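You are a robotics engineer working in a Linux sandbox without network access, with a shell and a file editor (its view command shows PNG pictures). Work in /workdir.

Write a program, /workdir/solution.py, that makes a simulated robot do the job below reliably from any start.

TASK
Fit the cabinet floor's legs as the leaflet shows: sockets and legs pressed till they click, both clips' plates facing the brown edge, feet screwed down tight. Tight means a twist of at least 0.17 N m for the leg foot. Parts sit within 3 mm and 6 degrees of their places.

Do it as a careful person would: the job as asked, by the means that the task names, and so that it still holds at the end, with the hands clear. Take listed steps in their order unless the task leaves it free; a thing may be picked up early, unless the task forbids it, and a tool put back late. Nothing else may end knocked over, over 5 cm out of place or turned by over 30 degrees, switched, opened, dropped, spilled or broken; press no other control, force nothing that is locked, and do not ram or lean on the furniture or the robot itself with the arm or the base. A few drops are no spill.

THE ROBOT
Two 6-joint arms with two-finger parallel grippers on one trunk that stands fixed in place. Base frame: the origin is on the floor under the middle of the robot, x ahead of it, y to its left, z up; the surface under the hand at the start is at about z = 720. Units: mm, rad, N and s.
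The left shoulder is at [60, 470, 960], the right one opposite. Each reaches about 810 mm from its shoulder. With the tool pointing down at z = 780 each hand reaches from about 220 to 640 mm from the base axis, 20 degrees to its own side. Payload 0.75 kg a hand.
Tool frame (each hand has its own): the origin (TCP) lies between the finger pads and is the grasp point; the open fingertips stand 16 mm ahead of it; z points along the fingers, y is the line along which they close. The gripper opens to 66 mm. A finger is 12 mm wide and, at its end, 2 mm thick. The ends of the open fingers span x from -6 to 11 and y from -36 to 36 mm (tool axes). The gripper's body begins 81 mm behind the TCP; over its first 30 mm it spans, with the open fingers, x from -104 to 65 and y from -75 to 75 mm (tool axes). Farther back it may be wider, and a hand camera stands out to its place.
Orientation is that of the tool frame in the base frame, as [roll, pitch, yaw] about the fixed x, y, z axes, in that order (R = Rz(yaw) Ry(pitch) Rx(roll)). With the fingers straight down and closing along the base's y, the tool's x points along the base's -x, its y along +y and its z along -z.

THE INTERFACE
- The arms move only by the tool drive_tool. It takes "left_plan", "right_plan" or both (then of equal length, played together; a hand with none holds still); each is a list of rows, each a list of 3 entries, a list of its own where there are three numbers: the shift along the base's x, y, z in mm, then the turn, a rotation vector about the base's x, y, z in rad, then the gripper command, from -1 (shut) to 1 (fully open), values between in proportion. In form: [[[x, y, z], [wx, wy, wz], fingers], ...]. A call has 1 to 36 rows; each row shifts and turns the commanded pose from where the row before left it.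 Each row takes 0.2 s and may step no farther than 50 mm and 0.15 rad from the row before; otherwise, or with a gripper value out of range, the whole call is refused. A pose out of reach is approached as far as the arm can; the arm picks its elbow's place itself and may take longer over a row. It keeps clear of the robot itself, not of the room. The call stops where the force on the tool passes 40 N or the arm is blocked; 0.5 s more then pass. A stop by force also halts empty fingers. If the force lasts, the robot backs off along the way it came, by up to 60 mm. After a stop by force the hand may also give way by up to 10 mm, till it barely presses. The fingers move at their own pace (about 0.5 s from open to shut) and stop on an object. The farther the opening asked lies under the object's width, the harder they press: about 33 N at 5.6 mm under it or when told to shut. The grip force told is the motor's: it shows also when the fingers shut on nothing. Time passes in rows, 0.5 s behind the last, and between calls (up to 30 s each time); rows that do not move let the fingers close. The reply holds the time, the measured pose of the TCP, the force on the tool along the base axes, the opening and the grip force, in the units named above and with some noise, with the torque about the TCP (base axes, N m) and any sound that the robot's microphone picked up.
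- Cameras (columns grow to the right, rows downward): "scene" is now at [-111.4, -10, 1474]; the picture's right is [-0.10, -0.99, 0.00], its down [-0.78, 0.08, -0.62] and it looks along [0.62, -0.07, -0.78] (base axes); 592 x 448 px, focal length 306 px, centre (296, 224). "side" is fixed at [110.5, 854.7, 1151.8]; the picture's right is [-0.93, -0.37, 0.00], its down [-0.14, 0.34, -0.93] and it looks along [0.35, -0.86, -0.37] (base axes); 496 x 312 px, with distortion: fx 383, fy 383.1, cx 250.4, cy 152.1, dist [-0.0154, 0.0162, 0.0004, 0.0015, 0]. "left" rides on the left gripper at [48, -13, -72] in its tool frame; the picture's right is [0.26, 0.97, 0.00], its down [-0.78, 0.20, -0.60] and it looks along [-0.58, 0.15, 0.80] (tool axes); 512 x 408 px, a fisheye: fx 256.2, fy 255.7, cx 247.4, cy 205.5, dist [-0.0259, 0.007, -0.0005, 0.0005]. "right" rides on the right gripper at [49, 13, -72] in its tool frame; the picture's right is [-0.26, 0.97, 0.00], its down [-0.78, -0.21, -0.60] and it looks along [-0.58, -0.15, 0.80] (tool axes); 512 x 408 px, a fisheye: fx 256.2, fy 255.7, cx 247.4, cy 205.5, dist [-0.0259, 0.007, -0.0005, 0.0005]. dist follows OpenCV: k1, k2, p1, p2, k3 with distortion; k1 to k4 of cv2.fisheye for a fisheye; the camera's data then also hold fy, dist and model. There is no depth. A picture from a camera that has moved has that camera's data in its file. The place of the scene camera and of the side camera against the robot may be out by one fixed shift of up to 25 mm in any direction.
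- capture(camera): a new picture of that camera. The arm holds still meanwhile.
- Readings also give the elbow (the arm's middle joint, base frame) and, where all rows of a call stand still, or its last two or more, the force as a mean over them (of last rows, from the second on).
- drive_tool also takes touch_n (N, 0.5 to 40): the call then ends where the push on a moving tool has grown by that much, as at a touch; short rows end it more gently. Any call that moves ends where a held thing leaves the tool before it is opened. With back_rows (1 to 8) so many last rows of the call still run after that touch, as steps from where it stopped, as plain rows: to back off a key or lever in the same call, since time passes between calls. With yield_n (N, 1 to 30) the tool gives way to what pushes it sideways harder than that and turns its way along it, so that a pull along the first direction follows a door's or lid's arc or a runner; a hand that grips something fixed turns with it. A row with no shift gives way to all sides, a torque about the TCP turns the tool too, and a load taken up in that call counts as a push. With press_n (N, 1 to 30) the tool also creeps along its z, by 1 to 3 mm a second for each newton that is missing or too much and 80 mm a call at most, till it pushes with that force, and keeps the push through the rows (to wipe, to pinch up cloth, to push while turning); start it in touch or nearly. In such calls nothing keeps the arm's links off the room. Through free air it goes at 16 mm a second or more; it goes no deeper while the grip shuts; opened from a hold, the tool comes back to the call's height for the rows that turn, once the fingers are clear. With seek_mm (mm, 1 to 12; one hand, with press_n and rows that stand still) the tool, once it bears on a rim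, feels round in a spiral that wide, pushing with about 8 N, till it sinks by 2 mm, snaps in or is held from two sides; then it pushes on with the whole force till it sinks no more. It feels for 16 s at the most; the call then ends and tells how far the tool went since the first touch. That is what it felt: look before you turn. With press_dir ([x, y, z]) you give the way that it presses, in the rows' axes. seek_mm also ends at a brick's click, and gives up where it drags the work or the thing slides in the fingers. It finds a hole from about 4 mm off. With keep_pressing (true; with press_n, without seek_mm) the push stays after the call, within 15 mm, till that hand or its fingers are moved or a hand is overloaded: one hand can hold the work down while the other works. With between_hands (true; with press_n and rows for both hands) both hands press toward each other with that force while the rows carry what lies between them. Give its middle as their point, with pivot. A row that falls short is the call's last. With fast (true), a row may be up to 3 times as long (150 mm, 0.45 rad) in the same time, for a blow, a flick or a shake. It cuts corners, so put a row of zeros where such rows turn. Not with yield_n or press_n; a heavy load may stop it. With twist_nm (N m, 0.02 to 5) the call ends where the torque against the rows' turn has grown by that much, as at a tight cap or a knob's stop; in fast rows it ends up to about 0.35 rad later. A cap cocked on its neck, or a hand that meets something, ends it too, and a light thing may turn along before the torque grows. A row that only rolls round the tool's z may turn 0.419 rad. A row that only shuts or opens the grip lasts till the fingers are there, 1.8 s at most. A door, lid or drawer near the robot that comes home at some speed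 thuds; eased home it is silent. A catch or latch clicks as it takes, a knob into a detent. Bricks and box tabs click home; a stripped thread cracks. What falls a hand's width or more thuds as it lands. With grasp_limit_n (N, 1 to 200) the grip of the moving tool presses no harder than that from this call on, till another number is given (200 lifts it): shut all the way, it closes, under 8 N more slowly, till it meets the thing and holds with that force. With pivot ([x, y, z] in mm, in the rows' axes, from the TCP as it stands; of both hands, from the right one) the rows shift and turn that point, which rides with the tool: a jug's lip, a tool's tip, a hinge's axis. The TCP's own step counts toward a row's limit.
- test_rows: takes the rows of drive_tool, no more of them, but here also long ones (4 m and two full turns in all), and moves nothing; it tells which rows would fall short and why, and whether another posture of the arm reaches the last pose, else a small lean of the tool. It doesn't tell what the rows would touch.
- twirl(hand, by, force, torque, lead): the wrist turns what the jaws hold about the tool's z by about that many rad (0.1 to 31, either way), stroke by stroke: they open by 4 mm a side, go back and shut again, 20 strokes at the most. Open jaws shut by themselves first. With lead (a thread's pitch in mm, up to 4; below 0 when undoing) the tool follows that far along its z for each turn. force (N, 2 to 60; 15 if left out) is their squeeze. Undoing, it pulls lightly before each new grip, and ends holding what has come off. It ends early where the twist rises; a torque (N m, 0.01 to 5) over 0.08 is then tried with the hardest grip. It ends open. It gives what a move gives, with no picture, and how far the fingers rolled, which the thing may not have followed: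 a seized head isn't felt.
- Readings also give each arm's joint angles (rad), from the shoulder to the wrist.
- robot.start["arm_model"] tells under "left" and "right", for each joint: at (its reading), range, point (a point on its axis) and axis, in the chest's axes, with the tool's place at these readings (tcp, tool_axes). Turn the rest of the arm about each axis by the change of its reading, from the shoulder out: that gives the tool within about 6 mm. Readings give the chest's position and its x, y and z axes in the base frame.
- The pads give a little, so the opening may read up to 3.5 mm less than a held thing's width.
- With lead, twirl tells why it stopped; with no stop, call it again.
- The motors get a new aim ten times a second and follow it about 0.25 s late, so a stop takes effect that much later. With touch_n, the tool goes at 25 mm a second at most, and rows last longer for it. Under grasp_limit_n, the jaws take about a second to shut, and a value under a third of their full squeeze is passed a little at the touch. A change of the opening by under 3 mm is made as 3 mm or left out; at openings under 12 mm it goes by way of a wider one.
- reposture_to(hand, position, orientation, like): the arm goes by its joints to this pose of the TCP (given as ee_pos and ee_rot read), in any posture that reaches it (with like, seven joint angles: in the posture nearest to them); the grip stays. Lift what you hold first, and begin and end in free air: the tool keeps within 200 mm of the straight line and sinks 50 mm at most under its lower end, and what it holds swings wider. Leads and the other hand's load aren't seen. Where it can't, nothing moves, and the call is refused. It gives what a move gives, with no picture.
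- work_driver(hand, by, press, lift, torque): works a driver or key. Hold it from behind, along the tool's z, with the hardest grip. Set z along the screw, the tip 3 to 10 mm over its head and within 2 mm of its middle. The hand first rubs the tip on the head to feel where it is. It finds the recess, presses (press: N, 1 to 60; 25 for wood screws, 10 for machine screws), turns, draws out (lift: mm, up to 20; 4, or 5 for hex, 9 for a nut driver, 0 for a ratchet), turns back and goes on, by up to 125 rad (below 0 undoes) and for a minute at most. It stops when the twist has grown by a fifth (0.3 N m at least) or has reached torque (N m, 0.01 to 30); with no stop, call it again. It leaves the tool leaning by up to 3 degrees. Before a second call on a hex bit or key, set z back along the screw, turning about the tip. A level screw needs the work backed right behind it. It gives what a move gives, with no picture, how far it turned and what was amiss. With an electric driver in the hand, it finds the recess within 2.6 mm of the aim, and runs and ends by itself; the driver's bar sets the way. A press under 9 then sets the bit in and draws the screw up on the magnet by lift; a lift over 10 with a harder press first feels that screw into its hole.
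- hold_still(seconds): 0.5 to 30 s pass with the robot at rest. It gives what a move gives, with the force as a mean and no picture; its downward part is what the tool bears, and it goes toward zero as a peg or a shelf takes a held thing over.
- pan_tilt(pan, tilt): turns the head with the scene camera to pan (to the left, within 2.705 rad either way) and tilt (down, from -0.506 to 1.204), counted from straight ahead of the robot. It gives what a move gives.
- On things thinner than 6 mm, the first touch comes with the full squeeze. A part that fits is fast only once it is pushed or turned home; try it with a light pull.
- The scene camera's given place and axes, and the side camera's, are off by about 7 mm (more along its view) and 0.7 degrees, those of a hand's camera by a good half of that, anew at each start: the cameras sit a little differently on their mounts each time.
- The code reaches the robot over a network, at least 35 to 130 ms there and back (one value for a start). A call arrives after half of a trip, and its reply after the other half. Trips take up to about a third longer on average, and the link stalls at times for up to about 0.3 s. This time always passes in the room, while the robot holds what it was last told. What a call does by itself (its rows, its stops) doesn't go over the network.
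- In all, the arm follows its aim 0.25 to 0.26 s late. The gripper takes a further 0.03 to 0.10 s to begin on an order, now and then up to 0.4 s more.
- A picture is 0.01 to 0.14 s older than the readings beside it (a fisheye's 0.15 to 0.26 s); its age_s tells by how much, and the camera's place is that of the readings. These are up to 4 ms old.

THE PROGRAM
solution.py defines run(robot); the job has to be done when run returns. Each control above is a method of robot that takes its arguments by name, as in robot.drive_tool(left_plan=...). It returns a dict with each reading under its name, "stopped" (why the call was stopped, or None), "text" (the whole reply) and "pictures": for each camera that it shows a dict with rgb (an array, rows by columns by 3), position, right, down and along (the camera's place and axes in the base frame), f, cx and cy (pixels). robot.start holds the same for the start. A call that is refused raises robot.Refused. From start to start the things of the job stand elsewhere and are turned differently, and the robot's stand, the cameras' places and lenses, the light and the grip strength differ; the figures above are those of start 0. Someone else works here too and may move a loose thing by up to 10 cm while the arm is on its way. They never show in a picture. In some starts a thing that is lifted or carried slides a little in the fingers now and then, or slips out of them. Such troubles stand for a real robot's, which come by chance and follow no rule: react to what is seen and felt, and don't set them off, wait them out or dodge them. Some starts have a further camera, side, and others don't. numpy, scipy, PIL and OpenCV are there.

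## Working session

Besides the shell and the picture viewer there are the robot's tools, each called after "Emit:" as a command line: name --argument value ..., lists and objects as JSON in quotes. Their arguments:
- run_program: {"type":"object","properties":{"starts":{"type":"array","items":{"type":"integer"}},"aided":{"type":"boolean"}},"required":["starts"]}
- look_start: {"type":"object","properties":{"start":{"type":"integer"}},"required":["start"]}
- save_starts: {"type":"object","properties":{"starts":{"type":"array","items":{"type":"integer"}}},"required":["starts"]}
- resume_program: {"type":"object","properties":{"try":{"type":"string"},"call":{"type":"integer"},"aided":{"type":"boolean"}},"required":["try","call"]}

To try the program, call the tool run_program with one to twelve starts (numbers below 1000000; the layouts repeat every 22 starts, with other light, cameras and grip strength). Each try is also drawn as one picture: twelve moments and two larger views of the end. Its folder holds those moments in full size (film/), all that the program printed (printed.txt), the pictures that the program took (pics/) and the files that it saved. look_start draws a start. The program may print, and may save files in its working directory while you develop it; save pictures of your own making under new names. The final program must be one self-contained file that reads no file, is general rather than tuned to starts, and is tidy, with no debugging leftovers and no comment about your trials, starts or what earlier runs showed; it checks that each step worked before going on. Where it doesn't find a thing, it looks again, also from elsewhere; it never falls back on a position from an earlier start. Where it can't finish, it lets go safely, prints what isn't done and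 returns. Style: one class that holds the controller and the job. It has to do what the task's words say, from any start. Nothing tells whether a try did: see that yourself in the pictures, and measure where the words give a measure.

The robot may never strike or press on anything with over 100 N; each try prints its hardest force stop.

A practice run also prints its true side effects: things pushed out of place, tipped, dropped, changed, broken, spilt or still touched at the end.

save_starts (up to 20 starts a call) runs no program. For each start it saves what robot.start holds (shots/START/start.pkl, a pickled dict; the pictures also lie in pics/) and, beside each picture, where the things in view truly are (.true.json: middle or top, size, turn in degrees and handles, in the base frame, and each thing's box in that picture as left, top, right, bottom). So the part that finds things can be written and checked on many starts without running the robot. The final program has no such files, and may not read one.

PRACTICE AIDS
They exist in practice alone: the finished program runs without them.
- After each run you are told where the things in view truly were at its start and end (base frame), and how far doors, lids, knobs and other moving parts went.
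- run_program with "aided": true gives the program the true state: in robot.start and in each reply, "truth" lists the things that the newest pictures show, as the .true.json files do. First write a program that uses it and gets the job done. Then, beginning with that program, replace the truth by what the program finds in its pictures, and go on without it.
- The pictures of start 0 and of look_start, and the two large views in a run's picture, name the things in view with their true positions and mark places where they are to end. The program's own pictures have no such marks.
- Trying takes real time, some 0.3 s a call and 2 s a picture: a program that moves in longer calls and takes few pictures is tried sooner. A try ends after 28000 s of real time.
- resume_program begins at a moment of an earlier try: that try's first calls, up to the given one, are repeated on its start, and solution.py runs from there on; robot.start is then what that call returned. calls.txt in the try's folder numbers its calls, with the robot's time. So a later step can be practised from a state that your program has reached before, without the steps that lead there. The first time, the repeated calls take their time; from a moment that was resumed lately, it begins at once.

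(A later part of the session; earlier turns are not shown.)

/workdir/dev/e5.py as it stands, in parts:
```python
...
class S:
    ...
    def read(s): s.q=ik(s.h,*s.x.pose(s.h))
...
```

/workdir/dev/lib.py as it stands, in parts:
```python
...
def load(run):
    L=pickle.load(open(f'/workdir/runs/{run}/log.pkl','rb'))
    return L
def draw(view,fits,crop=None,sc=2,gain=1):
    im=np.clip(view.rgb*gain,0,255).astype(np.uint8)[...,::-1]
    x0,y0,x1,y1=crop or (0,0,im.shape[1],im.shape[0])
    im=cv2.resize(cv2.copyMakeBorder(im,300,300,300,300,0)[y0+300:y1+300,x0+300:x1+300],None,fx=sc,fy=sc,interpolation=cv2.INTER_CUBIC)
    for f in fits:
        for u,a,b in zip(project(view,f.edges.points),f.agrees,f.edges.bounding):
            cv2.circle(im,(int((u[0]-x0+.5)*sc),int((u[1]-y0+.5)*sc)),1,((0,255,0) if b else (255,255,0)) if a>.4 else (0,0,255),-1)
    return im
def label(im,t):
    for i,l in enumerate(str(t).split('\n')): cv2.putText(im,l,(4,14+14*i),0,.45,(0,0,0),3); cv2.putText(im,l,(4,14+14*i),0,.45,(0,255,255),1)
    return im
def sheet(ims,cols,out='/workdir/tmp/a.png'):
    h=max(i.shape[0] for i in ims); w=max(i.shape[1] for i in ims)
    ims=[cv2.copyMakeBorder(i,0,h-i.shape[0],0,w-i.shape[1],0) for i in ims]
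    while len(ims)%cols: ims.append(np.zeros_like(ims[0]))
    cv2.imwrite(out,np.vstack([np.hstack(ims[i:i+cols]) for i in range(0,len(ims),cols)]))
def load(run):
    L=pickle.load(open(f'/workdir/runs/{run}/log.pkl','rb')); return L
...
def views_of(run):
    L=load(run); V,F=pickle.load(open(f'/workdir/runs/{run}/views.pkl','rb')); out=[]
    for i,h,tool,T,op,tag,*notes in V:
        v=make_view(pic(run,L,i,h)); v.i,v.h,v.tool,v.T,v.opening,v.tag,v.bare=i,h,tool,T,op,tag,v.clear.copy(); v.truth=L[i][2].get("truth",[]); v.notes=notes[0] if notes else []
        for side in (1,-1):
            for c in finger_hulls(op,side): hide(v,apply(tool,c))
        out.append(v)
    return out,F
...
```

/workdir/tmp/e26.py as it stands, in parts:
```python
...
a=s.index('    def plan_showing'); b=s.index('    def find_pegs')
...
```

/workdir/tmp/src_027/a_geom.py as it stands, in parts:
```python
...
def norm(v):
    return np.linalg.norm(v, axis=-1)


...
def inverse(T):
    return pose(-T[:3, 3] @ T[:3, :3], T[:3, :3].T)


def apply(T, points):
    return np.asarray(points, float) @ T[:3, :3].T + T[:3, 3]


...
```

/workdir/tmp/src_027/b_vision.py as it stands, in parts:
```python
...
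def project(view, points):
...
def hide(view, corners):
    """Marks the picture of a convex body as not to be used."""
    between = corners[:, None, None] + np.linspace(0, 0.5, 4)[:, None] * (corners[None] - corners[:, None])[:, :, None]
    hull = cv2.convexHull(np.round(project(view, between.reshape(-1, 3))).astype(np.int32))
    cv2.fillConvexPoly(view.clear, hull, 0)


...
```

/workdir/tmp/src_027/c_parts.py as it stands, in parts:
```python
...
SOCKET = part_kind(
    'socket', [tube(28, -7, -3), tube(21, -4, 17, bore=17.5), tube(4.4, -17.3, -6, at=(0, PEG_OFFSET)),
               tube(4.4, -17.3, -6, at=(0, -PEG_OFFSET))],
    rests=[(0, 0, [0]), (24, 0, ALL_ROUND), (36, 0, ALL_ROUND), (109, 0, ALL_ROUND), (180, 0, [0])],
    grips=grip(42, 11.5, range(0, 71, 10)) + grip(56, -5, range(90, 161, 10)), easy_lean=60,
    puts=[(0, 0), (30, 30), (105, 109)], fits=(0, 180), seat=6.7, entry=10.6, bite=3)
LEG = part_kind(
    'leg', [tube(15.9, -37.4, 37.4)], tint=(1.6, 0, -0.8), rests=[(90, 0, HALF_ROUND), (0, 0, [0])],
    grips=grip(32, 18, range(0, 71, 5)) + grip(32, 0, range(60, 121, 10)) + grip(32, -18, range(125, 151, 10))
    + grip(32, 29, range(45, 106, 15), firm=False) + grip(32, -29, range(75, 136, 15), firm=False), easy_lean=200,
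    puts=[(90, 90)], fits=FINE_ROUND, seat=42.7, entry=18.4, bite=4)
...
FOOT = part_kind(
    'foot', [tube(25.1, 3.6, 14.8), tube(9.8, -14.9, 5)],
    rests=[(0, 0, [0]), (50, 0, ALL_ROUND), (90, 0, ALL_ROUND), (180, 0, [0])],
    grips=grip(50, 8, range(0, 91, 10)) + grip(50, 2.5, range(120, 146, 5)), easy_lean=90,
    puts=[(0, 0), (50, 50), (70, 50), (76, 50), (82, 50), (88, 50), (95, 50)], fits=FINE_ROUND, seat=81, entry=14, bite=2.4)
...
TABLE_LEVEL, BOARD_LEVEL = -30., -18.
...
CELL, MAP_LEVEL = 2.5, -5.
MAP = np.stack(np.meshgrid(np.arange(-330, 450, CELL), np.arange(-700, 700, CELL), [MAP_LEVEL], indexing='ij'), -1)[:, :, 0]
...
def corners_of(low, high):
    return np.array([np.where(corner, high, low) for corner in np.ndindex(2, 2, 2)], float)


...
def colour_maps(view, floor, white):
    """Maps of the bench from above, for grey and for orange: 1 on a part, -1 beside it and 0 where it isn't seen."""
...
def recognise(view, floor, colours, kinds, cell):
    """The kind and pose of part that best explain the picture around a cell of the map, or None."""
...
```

```bash
cd /workdir; cat src/c_parts.py
```

```text
# ---------------------------------------------------------------- the parts and the bench

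PAD = np.array([3., 0, 7])
ALL_ROUND, HALF_ROUND, FINE_ROUND = range(0, 360, 30), range(0, 180, 15), range(0, 360, 15)
STEEP = (30, 36, 42, 47, 52)


def either_way(spin):
    return [spin + half + aside for half in (0, 180) for aside in (-12, 0, 12)]


def grasp(height, spin, lean, pad=PAD):
    """The tool's pose in a part's frame, with a point of the pads at a height on the part's axis."""
    axes = pointing(spin, lean)
    return pose(height * Z - axes @ pad, axes)


def resting(skin, axes):
    """The pose in which a part with these axes touches a level surface at the origin."""
    return pose(-(skin @ axes[2]).min() * Z, axes)


def grip(width, height, leans, spins=FINE_ROUND, at=(0, 0), firm=True):
    """A spot by which the fingers can take a part. One that isn't firm serves only to move the part, not to fit it."""
    return [(pose([*at, 0]) @ grasp(height, spin * DEG, lean * DEG), width, lean, firm)
            for lean in sorted({*leans, *(-lean for lean in leans)}) for spin in spins]


def part_kind(name, solids, rests, grips, easy_lean, tint=(1, 0, 0), **traits):
    """A kind of part; angles are in degrees.

    rests: how it can lie, as a tilt, a spin about its own axis and the headings to try.
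    easy_lean: up to what angle with its axis the tool holds it well.
    puts: tilts at which it can be let go on the floor, each with the tilt at which it then comes to rest.
    fits: the spins at which it fits its place. seat: how high its middle then is above the floor.
    entry: how much higher than that it first meets what it goes into. bite: how far past that it is surely in.
    """
    skin = edge_points(solids, 1e3 * Y, 7)[0]
    lies = [[spun(heading * DEG) @ resting(skin, turn(tilt * DEG * Y) @ turn(spin * DEG * Z)) for heading in headings]
            for tilt, spin, headings in rests]
    T, width, lean, firm = map(np.array, zip(*grips))
    grasps = Record(T=T, width=width, firm=firm, cost=0.4 * (lean < 0) + (lean / easy_lean) ** 2 + 2 * ~firm)
    return Record(name=name, solids=solids, skin=skin, lies=lies, grasps=grasps, tint=tint, outline=outline, spacing=2.5,
                  **traits)


SOCKET = part_kind(
    'socket', [tube(28, -7, -3), tube(21, -4, 17, bore=17.5), tube(4.4, -17.3, -6, at=(0, PEG_OFFSET)),
               tube(4.4, -17.3, -6, at=(0, -PEG_OFFSET))],
    rests=[(0, 0, [0]), (24, 0, ALL_ROUND), (36, 0, ALL_ROUND), (109, 0, ALL_ROUND), (180, 0, [0])],
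    grips=grip(42, 11.5, range(0, 71, 10)) + grip(56, -5, range(90, 161, 10)), easy_lean=60,
    puts=[(0, 0), (30, 30), (105, 109)], fits=(0, 180), seat=6.7, entry=10.6, bite=3)
LEG = part_kind(
    'leg', [tube(15.9, -37.4, 37.4)], tint=(1.6, 0, -0.8), rests=[(90, 0, HALF_ROUND), (0, 0, [0])],
    grips=grip(32, 18, range(0, 71, 5)) + grip(32, 0, range(60, 121, 10)) + grip(32, -18, range(125, 151, 10))
    + grip(32, 29, range(45, 106, 15), firm=False) + grip(32, -29, range(75, 136, 15), firm=False), easy_lean=200,
    puts=[(90, 90)], fits=FINE_ROUND, seat=42.7, entry=18.4, bite=4)
CLIP = part_kind(
    'clip', [tube(20.6, -7, 7, bore=16.6, gap=45 * DEG), block([-28.1, -19.8, -6.3], [-25.1, 19.8, 6.3]),
             block([-25.2, -4.9, -6.5], [-18, 4.9, 6.5])], tint=(-0.4, 0, 1.2),
    rests=[(0, 0, FINE_ROUND), (90, 0, HALF_ROUND), (90, 180, HALF_ROUND), (90, 90, ALL_ROUND)],
    grips=grip(41, 5, range(0, 71, 10), (-15, 0, 15, 165, 180, 195))
    + grip(41, 5, (0, 10, 20, *STEEP), (-30, 30, 150, 210), firm=False)
    + grip(41, 5, STEEP[1:], either_way(0), firm=False)
    + grip(39.6, 4, (0, 10, 20, *STEEP), either_way(0), (-26.6, 0), False)
    + grip(14, 5, range(0, 41, 10), either_way(90), (-21.5, 0), False)
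    + sum((grip(42.6, 5, STEEP, either_way(90), (-6.8, 13 * side), False)
           + grip(53, 5, STEEP, either_way(51 * side), (-6.8, 2.6 * side), False) for side in (1, -1)), []), easy_lean=35,
    puts=[(0, 0), (25, 0)], fits=(0,), seat=31.7, entry=55.4, bite=2.5)
FOOT = part_kind(
    'foot', [tube(25.1, 3.6, 14.8), tube(9.8, -14.9, 5)],
    rests=[(0, 0, [0]), (50, 0, ALL_ROUND), (90, 0, ALL_ROUND), (180, 0, [0])],
    grips=grip(50, 8, range(0, 91, 10)) + grip(50, 2.5, range(120, 146, 5)), easy_lean=90,
    puts=[(0, 0), (50, 50), (70, 50), (76, 50), (82, 50), (88, 50), (95, 50)], fits=FINE_ROUND, seat=81, entry=14, bite=2.4)
KINDS = (SOCKET, LEG, CLIP, FOOT)
PLATE = pose([-26.6, 0, 0])


def close_up(kind):
    """A part's shape for close pictures, in which a leg may be lighter or darker than what lies behind it."""
    return altered(kind, tint=(0, 0, 0)) if kind is LEG else kind


TABLE_LEVEL, BOARD_LEVEL = -30., -18.
TABLE_LOW, TABLE_HIGH = np.array([-203., -578]), np.array([330., 578])
BENCH = ([block([-400, -900, -80], [600, 900, TABLE_LEVEL]), block([-165, -440, -40], [155, 440, BOARD_LEVEL]),
          block([-FLOOR_HALF[0] - BROWN_EDGE, -FLOOR_HALF[1], -30], [*FLOOR_HALF, 0])]
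         + [tube(19, -30, 0, at=(x, y)) for x in (80.25, -89.75) for y in (405, -405)]
         + [block([x - 6, y - 22.5, -30], [x + 6, y + 22.5, -6]) for x in (95.5, 64.5, -75, -106) for y in (255, -255)])
TRUNK = [block([-200, -700, 400], [170, 700, 885])]
LEAFLET = Record(solids=[block([0, -210, -0.2], [297, 210, 0])], outline=outline, tint=WHITE_TINT, spacing=10)


# ---------------------------------------------------------------- clearances

HAND_BOXES = (((-20, -75, -105), (25, 75, -81), (2, 9, 2)), ((44, -28, -92), (65, 28, -72), (2, 4, 2)),
              ((-108, -22, -143), (-62, 22, -101), (3, 3, 2)), ((-60, -30, -140), (25, 30, -105), (3, 3, 2)),
              ((-35, -35, -235), (35, 35, -165), (2, 2, 2)))
HAND_SPACE = [block(np.subtract(low, 14), np.add(high, 14))
              for low, high, *_ in HAND_BOXES + (((-20, -60, -81), (25, 60, 10)), ((-35, -35, -165), (35, 35, -140)))]


def hand_points(opening):
    """Points on the hand in the tool's frame, and the room that each of them needs."""
    fingers = []
    for depth in (0, 4, 9, 15, 23, 32, 43, 56, 70, 85):
        front = 8.9 + 0.2 * depth if depth < 36 else 25
        thick = 2.1 + 0.44 * depth if depth < 36 else 34
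        fingers += [(x, side * (opening / 2 + y), 15.5 - depth) for side in (1, -1) for y in (0, thick)
                    for x in (-0.9 - 0.37 * depth, 3, front)]
    body = [np.array(low) + np.subtract(high, low) * index / np.subtract(counts, 1)
            for low, high, counts in HAND_BOXES for index in np.ndindex(*counts)]
    points = np.array(fingers + body)
    return points, np.interp(-points[:, 2], [-15, 10, 70], [0, 2, 8])


def solid_set(bodies):
    """Bodies, each a list of solids with a pose, laid out for distance queries."""
    rows = [(apply(T, s.centre + (s.low + s.high) / 2 * Z), T[:3, :3], [s.radius, s.radius, (s.high - s.low) / 2], True)
            if s.radius else (apply(T, (s.low + s.high) / 2), T[:3, :3], (s.high - s.low) / 2, False)
            for solids, T in bodies for s in solids]
    return Record(**{key: np.array(column) for key, column in zip(('middle', 'axes', 'half', 'round'), zip(*rows))})


def distances(solids, points):
    """How far each point lies outside the nearest solid."""
    middle = points.mean(0)
    near = norm(solids.middle - middle) < norm(solids.half) + norm(points - middle).max() + 40
    local = np.abs((points - solids.middle[near, None]) @ solids.axes[near])
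    is_round = solids.round[near]
    local[is_round, :, 0] = norm(local[is_round, :, :2])
    local[is_round, :, 1] = 0
    beyond = local - solids.half[near, None]
    return (norm(np.maximum(beyond, 0)) + np.minimum(beyond.max(-1), 0)).min(0)



# ---------------------------------------------------------------- finding loose parts

CELL, MAP_LEVEL = 2.5, -5.
MAP = np.stack(np.meshgrid(np.arange(-330, 450, CELL), np.arange(-700, 700, CELL), [MAP_LEVEL], indexing='ij'), -1)[:, :, 0]
SKY = [turn(k * 2.4 * Z) @ turn(np.arcsin(np.sqrt((k + 0.5) / 14)) * Y) @ Z for k in range(12)]


def corners_of(low, high):
    return np.array([np.where(corner, high, low) for corner in np.ndindex(2, 2, 2)], float)


def support_level(point):
    """The height of the panel, board or table at a point in the floor's frame."""
    return max(s.high[2] for s in BENCH[:3] if s is BENCH[0] or (np.abs(point - (s.low + s.high) / 2) < (s.high - s.low) / 2)[:2].all())


def colour_maps(view, floor, white):
    """Maps of the bench from above, for grey and for orange: 1 on a part, -1 beside it and 0 where it isn't seen."""
    tone = np.log(view.rgb + 8) - white
    warmth, redness, light = tone[..., 0] - tone[..., 2], tone[..., 0] - tone[..., 1], view.rgb[..., 1]
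    grey = (0.13 - warmth) / 0.05
    off_panel = altered(view, clear=np.ones_like(view.clear))
    hide(off_panel, apply(floor, corners_of(BENCH[2].low - 6, BENCH[2].high + [6, 6, 0])))
    panel = off_panel.clear == 0
    if (panel & (grey > 0) & (view.clear > 0)).sum() > 200:
        shade = light / np.percentile(light[panel & (grey > 0) & (view.clear > 0)], 80)
        on_white = np.maximum((0.47 - shade) / 0.06, np.minimum((-0.055 - warmth) / 0.025, (0.88 - shade) / 0.05))
        grey = np.where(panel, np.minimum(grey, on_white), grey)
    pixels = project(view, apply(floor, MAP))
    return [sample(np.clip(image, -1, 1).astype(np.float32), pixels) * is_clear(view, pixels)
            for image in (grey, np.minimum(redness - 0.33, warmth - 0.55) / 0.06)]


def silhouette(kind, T, eye, window):
    """Which cells of a window of the map a part covers, seen from the eye; all in the floor's frame."""
    rays = unit(MAP[window] - eye)
    hits = first_hit(kind.solids, apply(inverse(T), eye), rays.reshape(-1, 3) @ T[:3, :3])
    return np.isfinite(hits).reshape(rays.shape[:2]).astype(np.float32)


def match(colours, kind, T, eye, cell, search):
    """Slides a part's silhouette over the map. Returns how well it matches at best, and its pose there."""
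    window, wider = (tuple(slice(c - half, c + half + 1) for c in cell) for half in (25, 25 + search))
    inside = silhouette(kind, T, eye, window)
    border = cv2.dilate(inside, np.ones((5, 5))) - inside
    scores = (cv2.matchTemplate(colours[wider], inside, cv2.TM_CCORR)
              - cv2.matchTemplate(np.maximum(colours[wider], 0), border, cv2.TM_CCORR)) / (inside.sum() + 1)
    shift = np.array(np.unravel_index(scores.argmax(), scores.shape)) - search
    return scores.max(), shifted(T, [*shift * CELL, 0])


def shading_error(view, kind, T):
    """How far a part's picture differs from the shading that light from above would give it."""
    eye = apply(inverse(T), view.T[:3, 3])
    sideways = unit(np.cross(eye, [0.36, 0.48, 0.8]))
    rays = unit((np.argwhere(np.ones((33, 33))) - 16) * 2.6 @ [sideways, np.cross(sideways, unit(eye))] - eye)
    depths = first_hit(kind.solids, eye, rays)
    inner = cv2.erode(np.isfinite(depths).reshape(33, 33).astype(np.uint8), np.ones((2, 2))).ravel() > 0
    points = eye + rays[inner] * (depths[inner, None] - 0.3)
    pixels = project(view, apply(T, points))
    points, pixels = points[is_clear(view, pixels)], pixels[is_clear(view, pixels)]
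    if len(points) < 20:
        return 1.
    lit = np.mean([np.isinf(first_hit(kind.solids, points, np.tile(way @ T[:3, :3], (len(points), 1)))) for way in SKY], 0)
    misfit = np.log(sample(view.rgb, pixels)[:, 2] + 10) - 0.6 * np.log(lit + 0.12)
    return np.abs(misfit - np.median(misfit)).mean()


def loose_part(kind, T, quality, known=0., merit=0.):
    """quality tells how well the part was seen, known how sure its spin or the way round it lies is.

    leeway is by how much the fingers may brush its surroundings, if it can't be taken otherwise.
    """
    return Record(kind=kind, T=T, quality=quality, known=known, merit=merit, misses=[], looks=0, leeway=0)


def appraise(view, floor, colours, cell, kind, start, level):
    """Fits a part to the picture from a rough pose on the bench and judges how well it explains what is seen."""
    eye = apply(inverse(floor), view.T[:3, 3])
    scale = view.focal[0] / norm(start[:3, 3] - eye)
    spread = [8, 8, 4, *[(12 if kind is CLIP or kind is LEG else 7) * DEG] * 3]
    fit = fit_pose([view], kind, floor @ start, spread, np.maximum(np.array([7, 5, 3, 2, 1]) * scale, 2))
    T = inverse(floor) @ fit.T
    cover = match(colours, kind, T, eye, cell, 1)[0]
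    if cover < 0.4 or fit.score < 0.3:
        return None
    height = T[2, 3] + (kind.skin @ T[2, :3]).min() - level
    tilt = angle_between(T[:3, 2], Z)
    oddness = min(abs(tilt - angle_between(lies[0][:3, 2], Z)) for lies in kind.lies) if kind is FOOT else 0
    merit = cover + fit.score + fit.agrees.sum() / 330 - (height / 25) ** 2 - (oddness / (35 * DEG)) ** 2
    if kind is LEG and abs(T[2, 2]) > 0.7:
        merit -= 0.5
    if kind is not CLIP:
        merit -= 2.5 * shading_error(view, kind, fit.T)
    shown = is_clear(view, project(view, apply(fit.T, kind.skin * 1.1))).mean()
    return loose_part(kind, fit.T, (merit + 0.3 * min(scale, 1.5)) * shown ** 3, merit=merit)


def recognise(view, floor, colours, kinds, cell):
    """The kind and pose of part that best explain the picture around a cell of the map, or None."""
    eye, spot = apply(inverse(floor), view.T[:3, 3]), MAP[cell]

    def on_sight_line(z):
        return eye + (spot - eye) * (z - eye[2]) / (spot[2] - eye[2])

    def best_of(starts):
        parts = [appraise(view, floor, colours, cell, kind, T, level) for kind, T in starts]
        return max(filter(None, parts), key=lambda part: part.merit, default=None)

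    level, guesses = support_level(on_sight_line(support_level(spot) + 15)), []
    for kind in kinds:
        for lies in kind.lies:
            tries = [match(colours, kind, pose(on_sight_line(level + T[2, 3]), T[:3, :3]), eye, cell, 9) for T in lies]
            guesses += [(cover, kind, T) for cover, T in sorted(tries, key=lambda found: -found[0])[:3]]
    guesses.sort(key=lambda guess: -guess[0])
    part = best_of((kind, T) for cover, kind, T in guesses[:12] if cover > max(0.25, guesses[0][0] - 0.35))
    if part is None or part.quality < 0.7:
        return part
    sways = [np.r_[0, 0, 0, axis * 15 * DEG] for axis in (0 * X, X, -X, Y, -Y)]
    return best_of((part.kind, nudged(inverse(floor) @ part.T, sway)) for sway in sways) or part


def find_parts(view, floor, maps, wanted):
    """The loose parts of the wanted kinds that a picture shows."""
    eye, parts = apply(inverse(floor), view.T[:3, 3]), []
    below = (eye + (MAP - eye) * (TABLE_LEVEL + 15 - eye[2]) / (MAP_LEVEL - eye[2]))[..., :2]
    in_range = ((norm(MAP - eye) < min(430, 2.3 * (eye[2] - MAP_LEVEL))) & (np.abs(MAP[..., :2] - [60, 0]) < [290, 600]).all(-1)
                & (below > TABLE_LOW - 10).all(-1) & (below < TABLE_HIGH + 10).all(-1))
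    for colours, kinds, least in zip(maps, ((SOCKET, LEG, FOOT), (CLIP,)), (0.45, 0.12)):
        colours, open_cells = colours.copy(), in_range.astype(np.uint8)
        kinds = [kind for kind in kinds if kind.name in wanted]
        for _ in range(14 if kinds else 0):
            density = cv2.GaussianBlur(np.maximum(colours, 0), (0, 0), 5) * open_cells
            cell = np.unravel_index(density.argmax(), density.shape)
            if density[cell] < least:
                break
            part = recognise(view, floor, colours, kinds, cell)
            cv2.circle(open_cells, (int(cell[1]), int(cell[0])), 6 if part else 13, 0, -1)
            if part:
                window = tuple(slice(c - 34, c + 35) for c in cell)
                covered = cv2.dilate(silhouette(part.kind, inverse(floor) @ part.T, eye, window), np.ones((3, 3)))
                colours[window] *= 1 - covered
                where = apply(inverse(floor), part.T[:3, 3])[:2]
                if (all(norm(part.T[:3, 3] - other.T[:3, 3]) > 25 for other in parts)
                        and (where > TABLE_LOW - 5).all() and (where < TABLE_HIGH + 5).all()):
                    parts.append(part)
    return parts


def is_gone(view, floor, maps, part):
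    """Whether the picture shows bare bench where a part should be."""
    eye, middle = apply(inverse(floor), [view.T[:3, 3], part.T[:3, 3]])
    if norm(middle - eye) > min(430, 2.5 * (eye[2] - middle[2])):
        return False
    cell = np.round((eye + (middle - eye) * (MAP_LEVEL - eye[2]) / (middle[2] - eye[2]) - MAP[0, 0])[:2] / CELL).astype(int)
    window = tuple(slice(max(c - 25, 0), c + 26) for c in cell)
    inside = silhouette(part.kind, inverse(floor) @ part.T, eye, window)
    return (maps[part.kind is CLIP][window] * inside).sum() < -0.55 * inside.sum()


def bore_evidence(view, T):
    """Positive if the picture shows that a leg's +z end is the open one, negative if it shows the opposite."""
    eye = apply(inverse(T), view.T[:3, 3])
    end, a = np.sign(eye[2]), np.arange(24) * np.pi / 12
    face = end * LEG.solids[0].high * Z
    facing = unit(eye - face)[2] * end
    middle, rim = (project(view, apply(T, face + radius * np.c_[np.cos(a), np.sin(a), 0 * a])) for radius in (5, 13))
    if facing < 0.3 or not is_clear(view, np.r_[middle, rim]).all():
        return 0.
    middle, rim = (np.median(sample(view.rgb, pixels)[:, 1]) + 5 for pixels in (middle, rim))
    return end * np.clip((0.8 - middle / rim) / 0.2, -1, 1) * min(facing * view.focal[0] / norm(eye - face) / 0.6, 1)


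def sight_pegs(view, T):
    """How far a socket seen side on is spun from the pose T, how doubtful that is and whether the pegs show clearly."""
    bare = altered(SOCKET, solids=SOCKET.solids[:2])
    spread = [4, 4, 4, 2 * DEG, 2 * DEG, 2 * DEG]
    body = max((fit_pose([view], bare, shifted(T, T[:3, 2] * along), spread, (12, 8, 5, 3, 2, 2), T) for along in (-4, 0, 4)),
               key=lambda fit: fit.score).T
    covariance = np.diag([0.5] * 3 + [DEG] * 3) ** 2
    covariance[3:, 3:] += np.outer(body[:3, 2], body[:3, 2]) * (10 * DEG) ** 2
    fits = []
    for spin in range(0, 180, 12):
        fit = fit_pose([view], SOCKET, body @ spun(spin * DEG), covariance, (5, 3, 2, 2))
        on_pegs = (apply(inverse(fit.T), fit.edges.points)[:, 2] < -7.5) & fit.edges.bounding
        fit.merit, fit.spin = (fit.agrees[on_pegs] - 0.4).sum(), wrap(heading_of((inverse(T) @ fit.T)[:, 0]), np.pi)
        fits.append(fit)
    best = max(fits, key=lambda fit: fit.merit)
    rival = max((fit.merit for fit in fits if abs(wrap(fit.spin - best.spin, np.pi)) > 8 * DEG), default=0)
    doubt = np.sqrt(body[:3, 2] @ np.linalg.inv(best.information + np.linalg.inv(covariance))[3:, 3:] @ body[:3, 2])
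    return Record(spin=best.spin, doubt=doubt, clear=best.merit > max(rival + 1, 3), merit=best.merit, rival=rival, fit=best)
```

```bash
cd /workdir; python3 - <<'E'
import pickle,glob,numpy as np
np.set_printoptions(precision=1,suppress=True)
for d in sorted(glob.glob('runs/02[4678]_start*')):
    f=sorted(glob.glob(d+'/state*.pkl'))
    if not f: continue
    s=pickle.load(open(f[0],'rb')); lf=s['leaflet'][1]
    L=pickle.load(open(d+'/log.pkl','rb')); t=[t for t in L[0][2].get('truth',[]) if 'leaflet' in t['name']]; fl=[t for t in L[0][2].get('truth',[]) if t['name']=='cabinet floor']
    print(d[5:],lf['solid'][1]['high'][1],lf['local'][:3,3],(np.subtract(t[0]['centre'],fl[0]['centre']),t[0]['yaw']) if t and fl else None)
E
grep -n "look_at\|take_stock" dev/lib.py | head; cat dev/lib.py
```

```text
024_start11 216.0 [167.9 -23.1 -21.7] None
024_start13 216.0 [166.5   6.2 -19.1] None
024_start14 216.0 [169.  -12.6 -20. ] None
024_start15 216.0 [169.9  -6.7 -19.7] None
024_start16 216.0 [169.8 -13.8 -20.8] None
024_start17 216.0 [175.  -21.  -20.6] None
024_start18 216.0 [168.9 -22.5 -20.5] None
024_start19 216.0 [167.9 -30.8 -22.8] None
024_start20 216.0 [164.5   0.6 -23.6] None
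024_start21 216.0 [173.6 -48.8 -21.6] None
024_start23 216.0 [172.5  16.9 -21. ] None
024_start8 216.0 [162.7  46.1 -21. ] None
026_start22 216.0 [164.3 -14.2 -20.3] None
026_start24 216.0 [173.  -15.7 -20.3] None
026_start25 216.0 [160.2  46.3 -20.6] None
026_start26 216.0 [169.9 -13.  -20.3] None
026_start27 216.0 [171.9  26.7 -19.4] None
026_start28 216.0 [164.1 -14.4 -20.5] None
026_start29 216.0 [170.3   0.1 -19.9] None
026_start30 216.0 [163.7  46.2 -20.4] None
026_start31 216.0 [168.5   9.4 -19.6] None
026_start32 216.0 [170.9  52.3 -20.4] None
026_start34 216.0 [165.8 -13.2 -20.3] None
026_start42 216.0 [165.7   0.2 -21.5] None
027_start49 216.0 [172.  27. -21.] None
027_start50 216.0 [164.9 -14.3 -21.4] None
027_start52 216.0 [163.2  46.1 -20.5] None
027_start53 216.0 [169.8  10.5 -20.7] None
027_start54 216.0 [171.7  52.3 -21.3] None
027_start56 216.0 [165.7 -14.1 -21.4] None
027_start57 216.0 [167.5   7.  -21.3] None
027_start58 216.0 [168.5 -12.5 -21. ] None
027_start60 216.0 [169.6 -14.2 -20.6] None
027_start61 216.0 [173.4 -20.8 -19.9] None
027_start64 216.0 [166.9   0.3 -21.9] None
027_start65 216.0 [172.7 -49.1 -21.1] None
028_start66 216.0 [164.3 -14.  -20.2] None
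028_start67 216.0 [171.8  17.1 -19.7] None
028_start68 216.0 [172.8 -17.  -20.6] None
028_start69 216.0 [159.4  46.1 -20.2] None
028_start70 216.0 [169.9 -13.  -19.5] None
028_start72 216.0 [164.7 -14.3 -21.5] None
028_start73 216.0 [170.4   0.5 -19.8] None
028_start77 216.0 [166.5 -23.4 -21.6] None
028_start79 216.0 [167.    6.1 -19.4] None
028_start81 216.0 [167.7  -6.  -18.6] None
028_start84 216.0 [168.9 -22.7 -22.1] None
028_start85 216.0 [166.3 -31.9 -19.9] None
import pickle,time,sys,glob,json,os
for _f in sorted(glob.glob('/workdir/src/[a-z]_*.py')): 
    if os.path.basename(_f)[0] in globals().get('PARTS','ab'): exec(compile(open(_f).read(),_f,'exec'))
np.set_printoptions(precision=2, suppress=True, linewidth=170)
def load(run):
    L=pickle.load(open(f'/workdir/runs/{run}/log.pkl','rb'))
    return L
def draw(view,fits,crop=None,sc=2,gain=1):
    im=np.clip(view.rgb*gain,0,255).astype(np.uint8)[...,::-1]
    x0,y0,x1,y1=crop or (0,0,im.shape[1],im.shape[0])
    im=cv2.resize(cv2.copyMakeBorder(im,300,300,300,300,0)[y0+300:y1+300,x0+300:x1+300],None,fx=sc,fy=sc,interpolation=cv2.INTER_CUBIC)
    for f in fits:
        for u,a,b in zip(project(view,f.edges.points),f.agrees,f.edges.bounding):
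            cv2.circle(im,(int((u[0]-x0+.5)*sc),int((u[1]-y0+.5)*sc)),1,((0,255,0) if b else (255,255,0)) if a>.4 else (0,0,255),-1)
    return im
def label(im,t):
    for i,l in enumerate(str(t).split('\n')): cv2.putText(im,l,(4,14+14*i),0,.45,(0,0,0),3); cv2.putText(im,l,(4,14+14*i),0,.45,(0,255,255),1)
    return im
def sheet(ims,cols,out='/workdir/tmp/a.png'):
    h=max(i.shape[0] for i in ims); w=max(i.shape[1] for i in ims)
    ims=[cv2.copyMakeBorder(i,0,h-i.shape[0],0,w-i.shape[1],0) for i in ims]
    while len(ims)%cols: ims.append(np.zeros_like(ims[0]))
    cv2.imwrite(out,np.vstack([np.hstack(ims[i:i+cols]) for i in range(0,len(ims),cols)]))
def load(run):
    L=pickle.load(open(f'/workdir/runs/{run}/log.pkl','rb')); return L
def pic(run,L,i,cam):
    p=dict(L[i][2]['pictures'][cam])
    if 'rgb' not in p: p['rgb']=cv2.imread(f'/workdir/runs/{run}/pics/{i:03d}_{cam}.png')[...,::-1]
    return p
def views_of(run):
    L=load(run); V,F=pickle.load(open(f'/workdir/runs/{run}/views.pkl','rb')); out=[]
    for i,h,tool,T,op,tag,*notes in V:
        v=make_view(pic(run,L,i,h)); v.i,v.h,v.tool,v.T,v.opening,v.tag,v.bare=i,h,tool,T,op,tag,v.clear.copy(); v.truth=L[i][2].get("truth",[]); v.notes=notes[0] if notes else []
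        for side in (1,-1):
            for c in finger_hulls(op,side): hide(v,apply(tool,c))
        out.append(v)
    return out,F
def pic(run,L,i,cam):
    p=dict(L[i][2]['pictures'][cam])
    if 'rgb' not in p:
        k=sum(1 for n,kw,o in L[:i+1] if cam in (o.get('pictures') or {}))
        fs=sorted(glob.glob(f'/workdir/runs/{run}/pics/*_{cam}.png'),key=lambda f:int(os.path.basename(f).split('_')[0]))
        n=sum(1 for n,kw,o in L if cam in (o.get('pictures') or {}))
        p['rgb']=cv2.imread(fs[k-1+len(fs)-n])[...,::-1]
    return p
```

```bash
cd /workdir; cat > dev/v1.py <<'E'
# views that cover a floor-frame point: python3 dev/v1.py run x y z [maxcall]
PARTS='abc'
exec(open('/workdir/dev/lib.py').read())
run=sys.argv[1]; p=np.array(sys.argv[2:5],float); lo,hi=(int(sys.argv[5]),int(sys.argv[6]))
V,F=views_of(run); st=pickle.load(open(sorted(glob.glob(f'/workdir/runs/{run}/state*.pkl'),key=lambda f:int(f.split('state')[1][:-4]))[0],'rb')); F=st['floor']; P=apply(F,p); ims=[]
lf=st['leaflet'][1]; so=lf['solid'][1]
for v in V:
    if not lo<=v.i<=hi or 'take_stock' not in v.tag: continue
    u=project(v,P[None])[0]
    if not (10<u[0]<500 and 10<u[1]<398) or apply(inverse(v.T),P)[2]<0 or norm(P-v.T[:3,3])>430: continue
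    sh=apply(lf['local'],corners_of(so['low']*[1,1,0],so['high'])); hide(v,apply(F,np.r_[sh,sh*[1,1,0]+TABLE_LEVEL*Z]))
    v.rgb=255*(v.rgb/255)**.7*(0.55+0.45*(v.clear>0))[...,None]; im=draw(v,[],None,1); cv2.circle(im,tuple(u.astype(int)),40,(0,0,255),1); ims.append(label(im,'%d %s d%.0f'%(v.i,v.h,norm(P-v.T[:3,3]))))
sheet(ims[:9],3)
E
python3 dev/v1.py 028_start73 174 -262 -13 30 106
```

```text
(no output)
```

View /workdir/tmp/a.png

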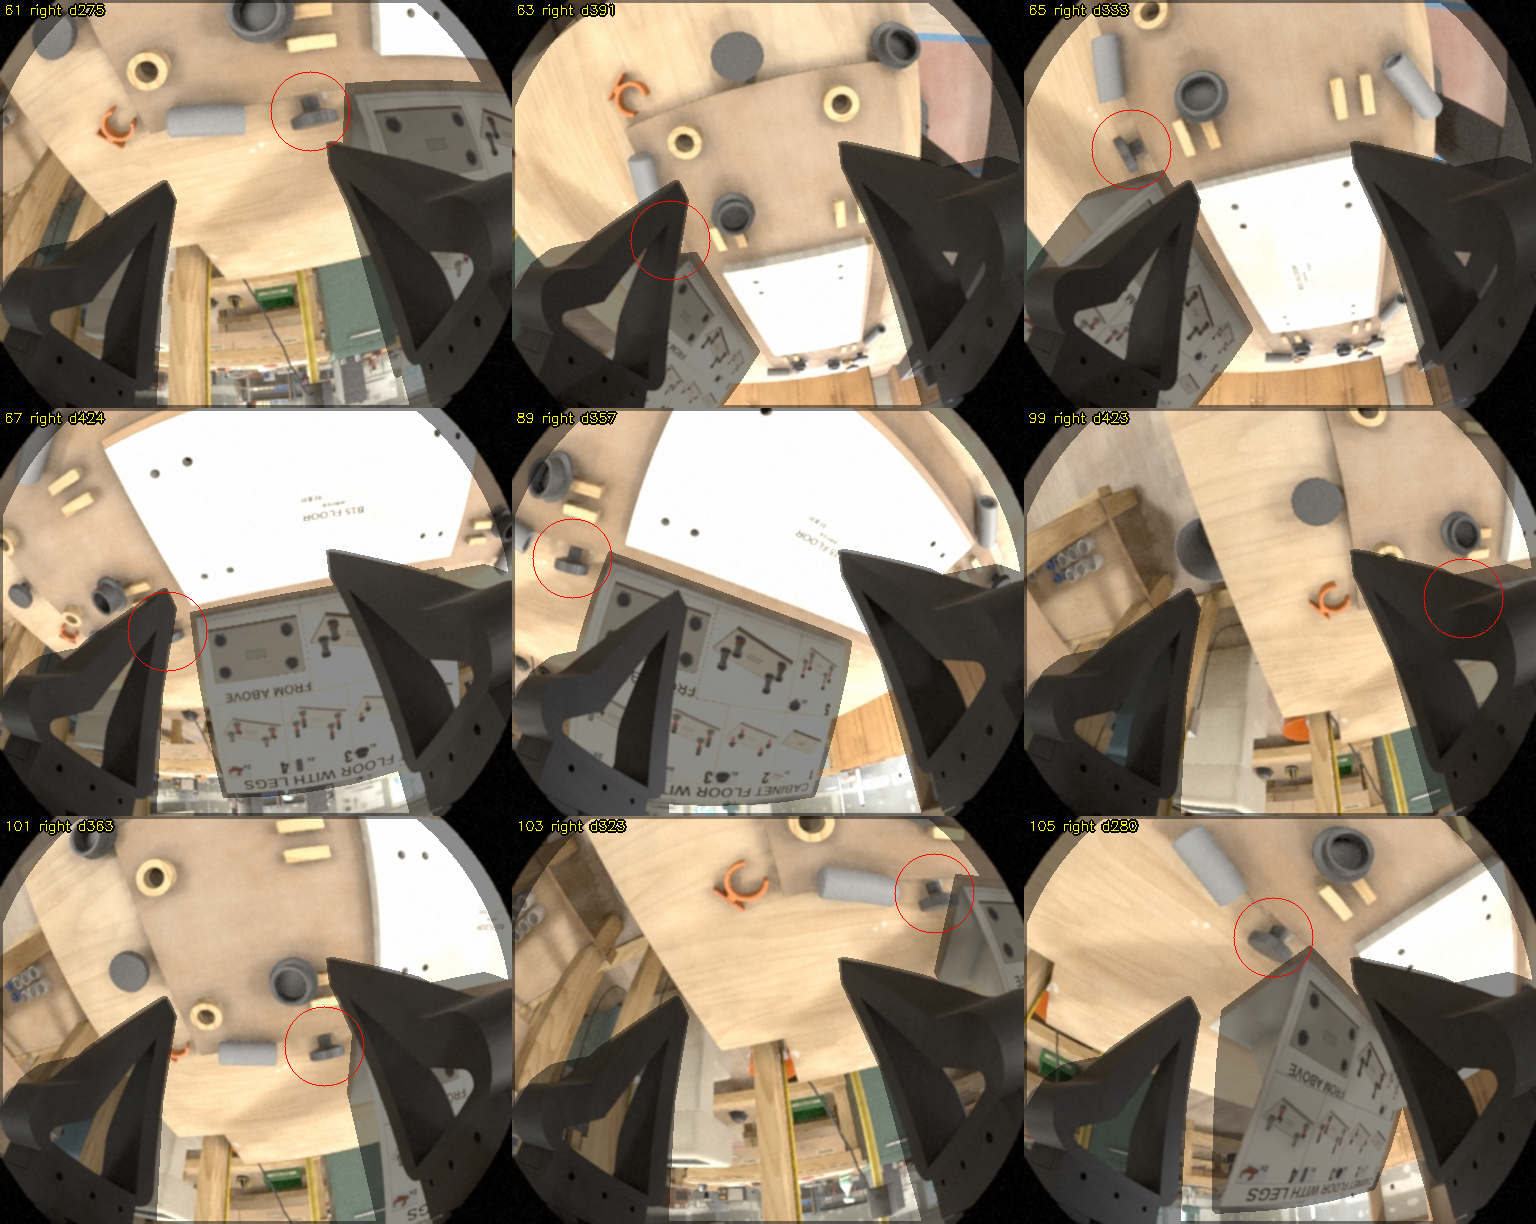

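```bash
cd /workdir; cat > dev/v2.py <<'E'
# grey map around a floor-frame point: python3 dev/v2.py run x y z ids
PARTS='abc'
exec(open('/workdir/dev/lib.py').read())
run=sys.argv[1]; p=np.array(sys.argv[2:5],float); ids=[int(a) for a in sys.argv[5].split(',')]
V,F=views_of(run); st=pickle.load(open(sorted(glob.glob(f'/workdir/runs/{run}/state*.pkl'),key=lambda f:int(f.split('state')[1][:-4]))[0],'rb')); F=st['floor']; P=apply(F,p); ims=[]
W={a[1]['name']:np.median(a[1]['whites'],0) for a in st['arms']}; print(W)
for v in V:
    if v.i not in ids: continue
    u=project(v,P[None])[0].astype(int); maps=colour_maps(v,F,W[v.h]); tone=np.log(v.rgb+8)-W[v.h]; w=tone[...,0]-tone[...,2]
    eye=apply(inverse(F),v.T[:3,3]); cell=np.round((eye+(p-eye)*(MAP_LEVEL-eye[2])/(p[2]-eye[2])-MAP[0,0])[:2]/CELL).astype(int)
    den=cv2.GaussianBlur(np.maximum(maps[0],0),(0,0),5); win=tuple(slice(c-8,c+9) for c in cell)
    part=recognise(v,F,maps[0],(SOCKET,LEG,FOOT),tuple(cell))
    print(v.i,'density %.2f'%den[win].max(),'warmth',np.percentile(w[u[1]-6:u[1]+7,u[0]-6:u[0]+7],[10,50]),'bg',np.percentile(w[u[1]-40:u[1]+41,max(u[0]-40,0):u[0]+41],[30,50,80]),part and (part.kind.name,round(part.quality,2)))
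    c=lambda im:cv2.resize(cv2.copyMakeBorder(im,60,60,60,60,0)[u[1]+10:u[1]+110,u[0]+10:u[0]+110],(300,300),interpolation=0)
    ims+=[c(v.rgb.astype(np.uint8)[...,::-1]),c(cv2.applyColorMap(np.clip((w+.1)/.6*255,0,255).astype(np.uint8),cv2.COLORMAP_JET))]
sheet(ims,4)
E
python3 dev/v2.py 028_start73 174 -262 -13 61,65,89,101,103,105; grep -n "def white_of" -A14 src/b_vision.py
```

```text
{'left': array([ 0.04,  0.  , -0.05], dtype=float32), 'right': array([ 0.,  0., -0.], dtype=float32)}
61 density 0.23 warmth [0.09 0.16] bg [0.5  0.53 0.56] None
65 density 0.23 warmth [0.09 0.16] bg [0.51 0.54 0.57] None
89 density 0.32 warmth [0.08 0.22] bg [0.48 0.52 0.56] None
101 density 0.26 warmth [0.1  0.22] bg [0.48 0.53 0.56] None
103 density 0.12 warmth [0.12 0.21] bg [0.43 0.51 0.55] None
105 density 0.21 warmth [0.08 0.13] bg [0.47 0.52 0.56] None
281:def white_of(view, floor):
282-    """The camera's colour cast, as the logarithm of the colour that it gives the floor's white face."""
283-    pixels = project(view, apply(floor, np.c_[np.argwhere(np.ones((11, 19))) * 20 - [100, 180], np.zeros(209)]))
284-    tones = np.log(sample(view.rgb, pixels[is_clear(view, pixels)]) + 8)
285-    return np.median(tones - tones[:, 1:2], 0)
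286-
287-
288-def search_floor(view, around, extent, angles):
289-    """The floor's rough pose: where a white rectangle of its size best matches the picture."""
290-    cell, border = 4., 5
291-    half = np.round(FLOOR_HALF / cell).astype(int)
292-    template = np.pad(np.ones(2 * half + 1, np.float32), border, constant_values=-3)
293-    cells = half + border + int(extent / cell)
294-    grid = np.pad(np.moveaxis(np.indices(2 * cells + 1), 0, -1) - cells, ((0, 0), (0, 0), (0, 1))) * cell
295-    white, best = (2 * whiteness(view) - 1) * view.clear, (-np.inf, None)
```

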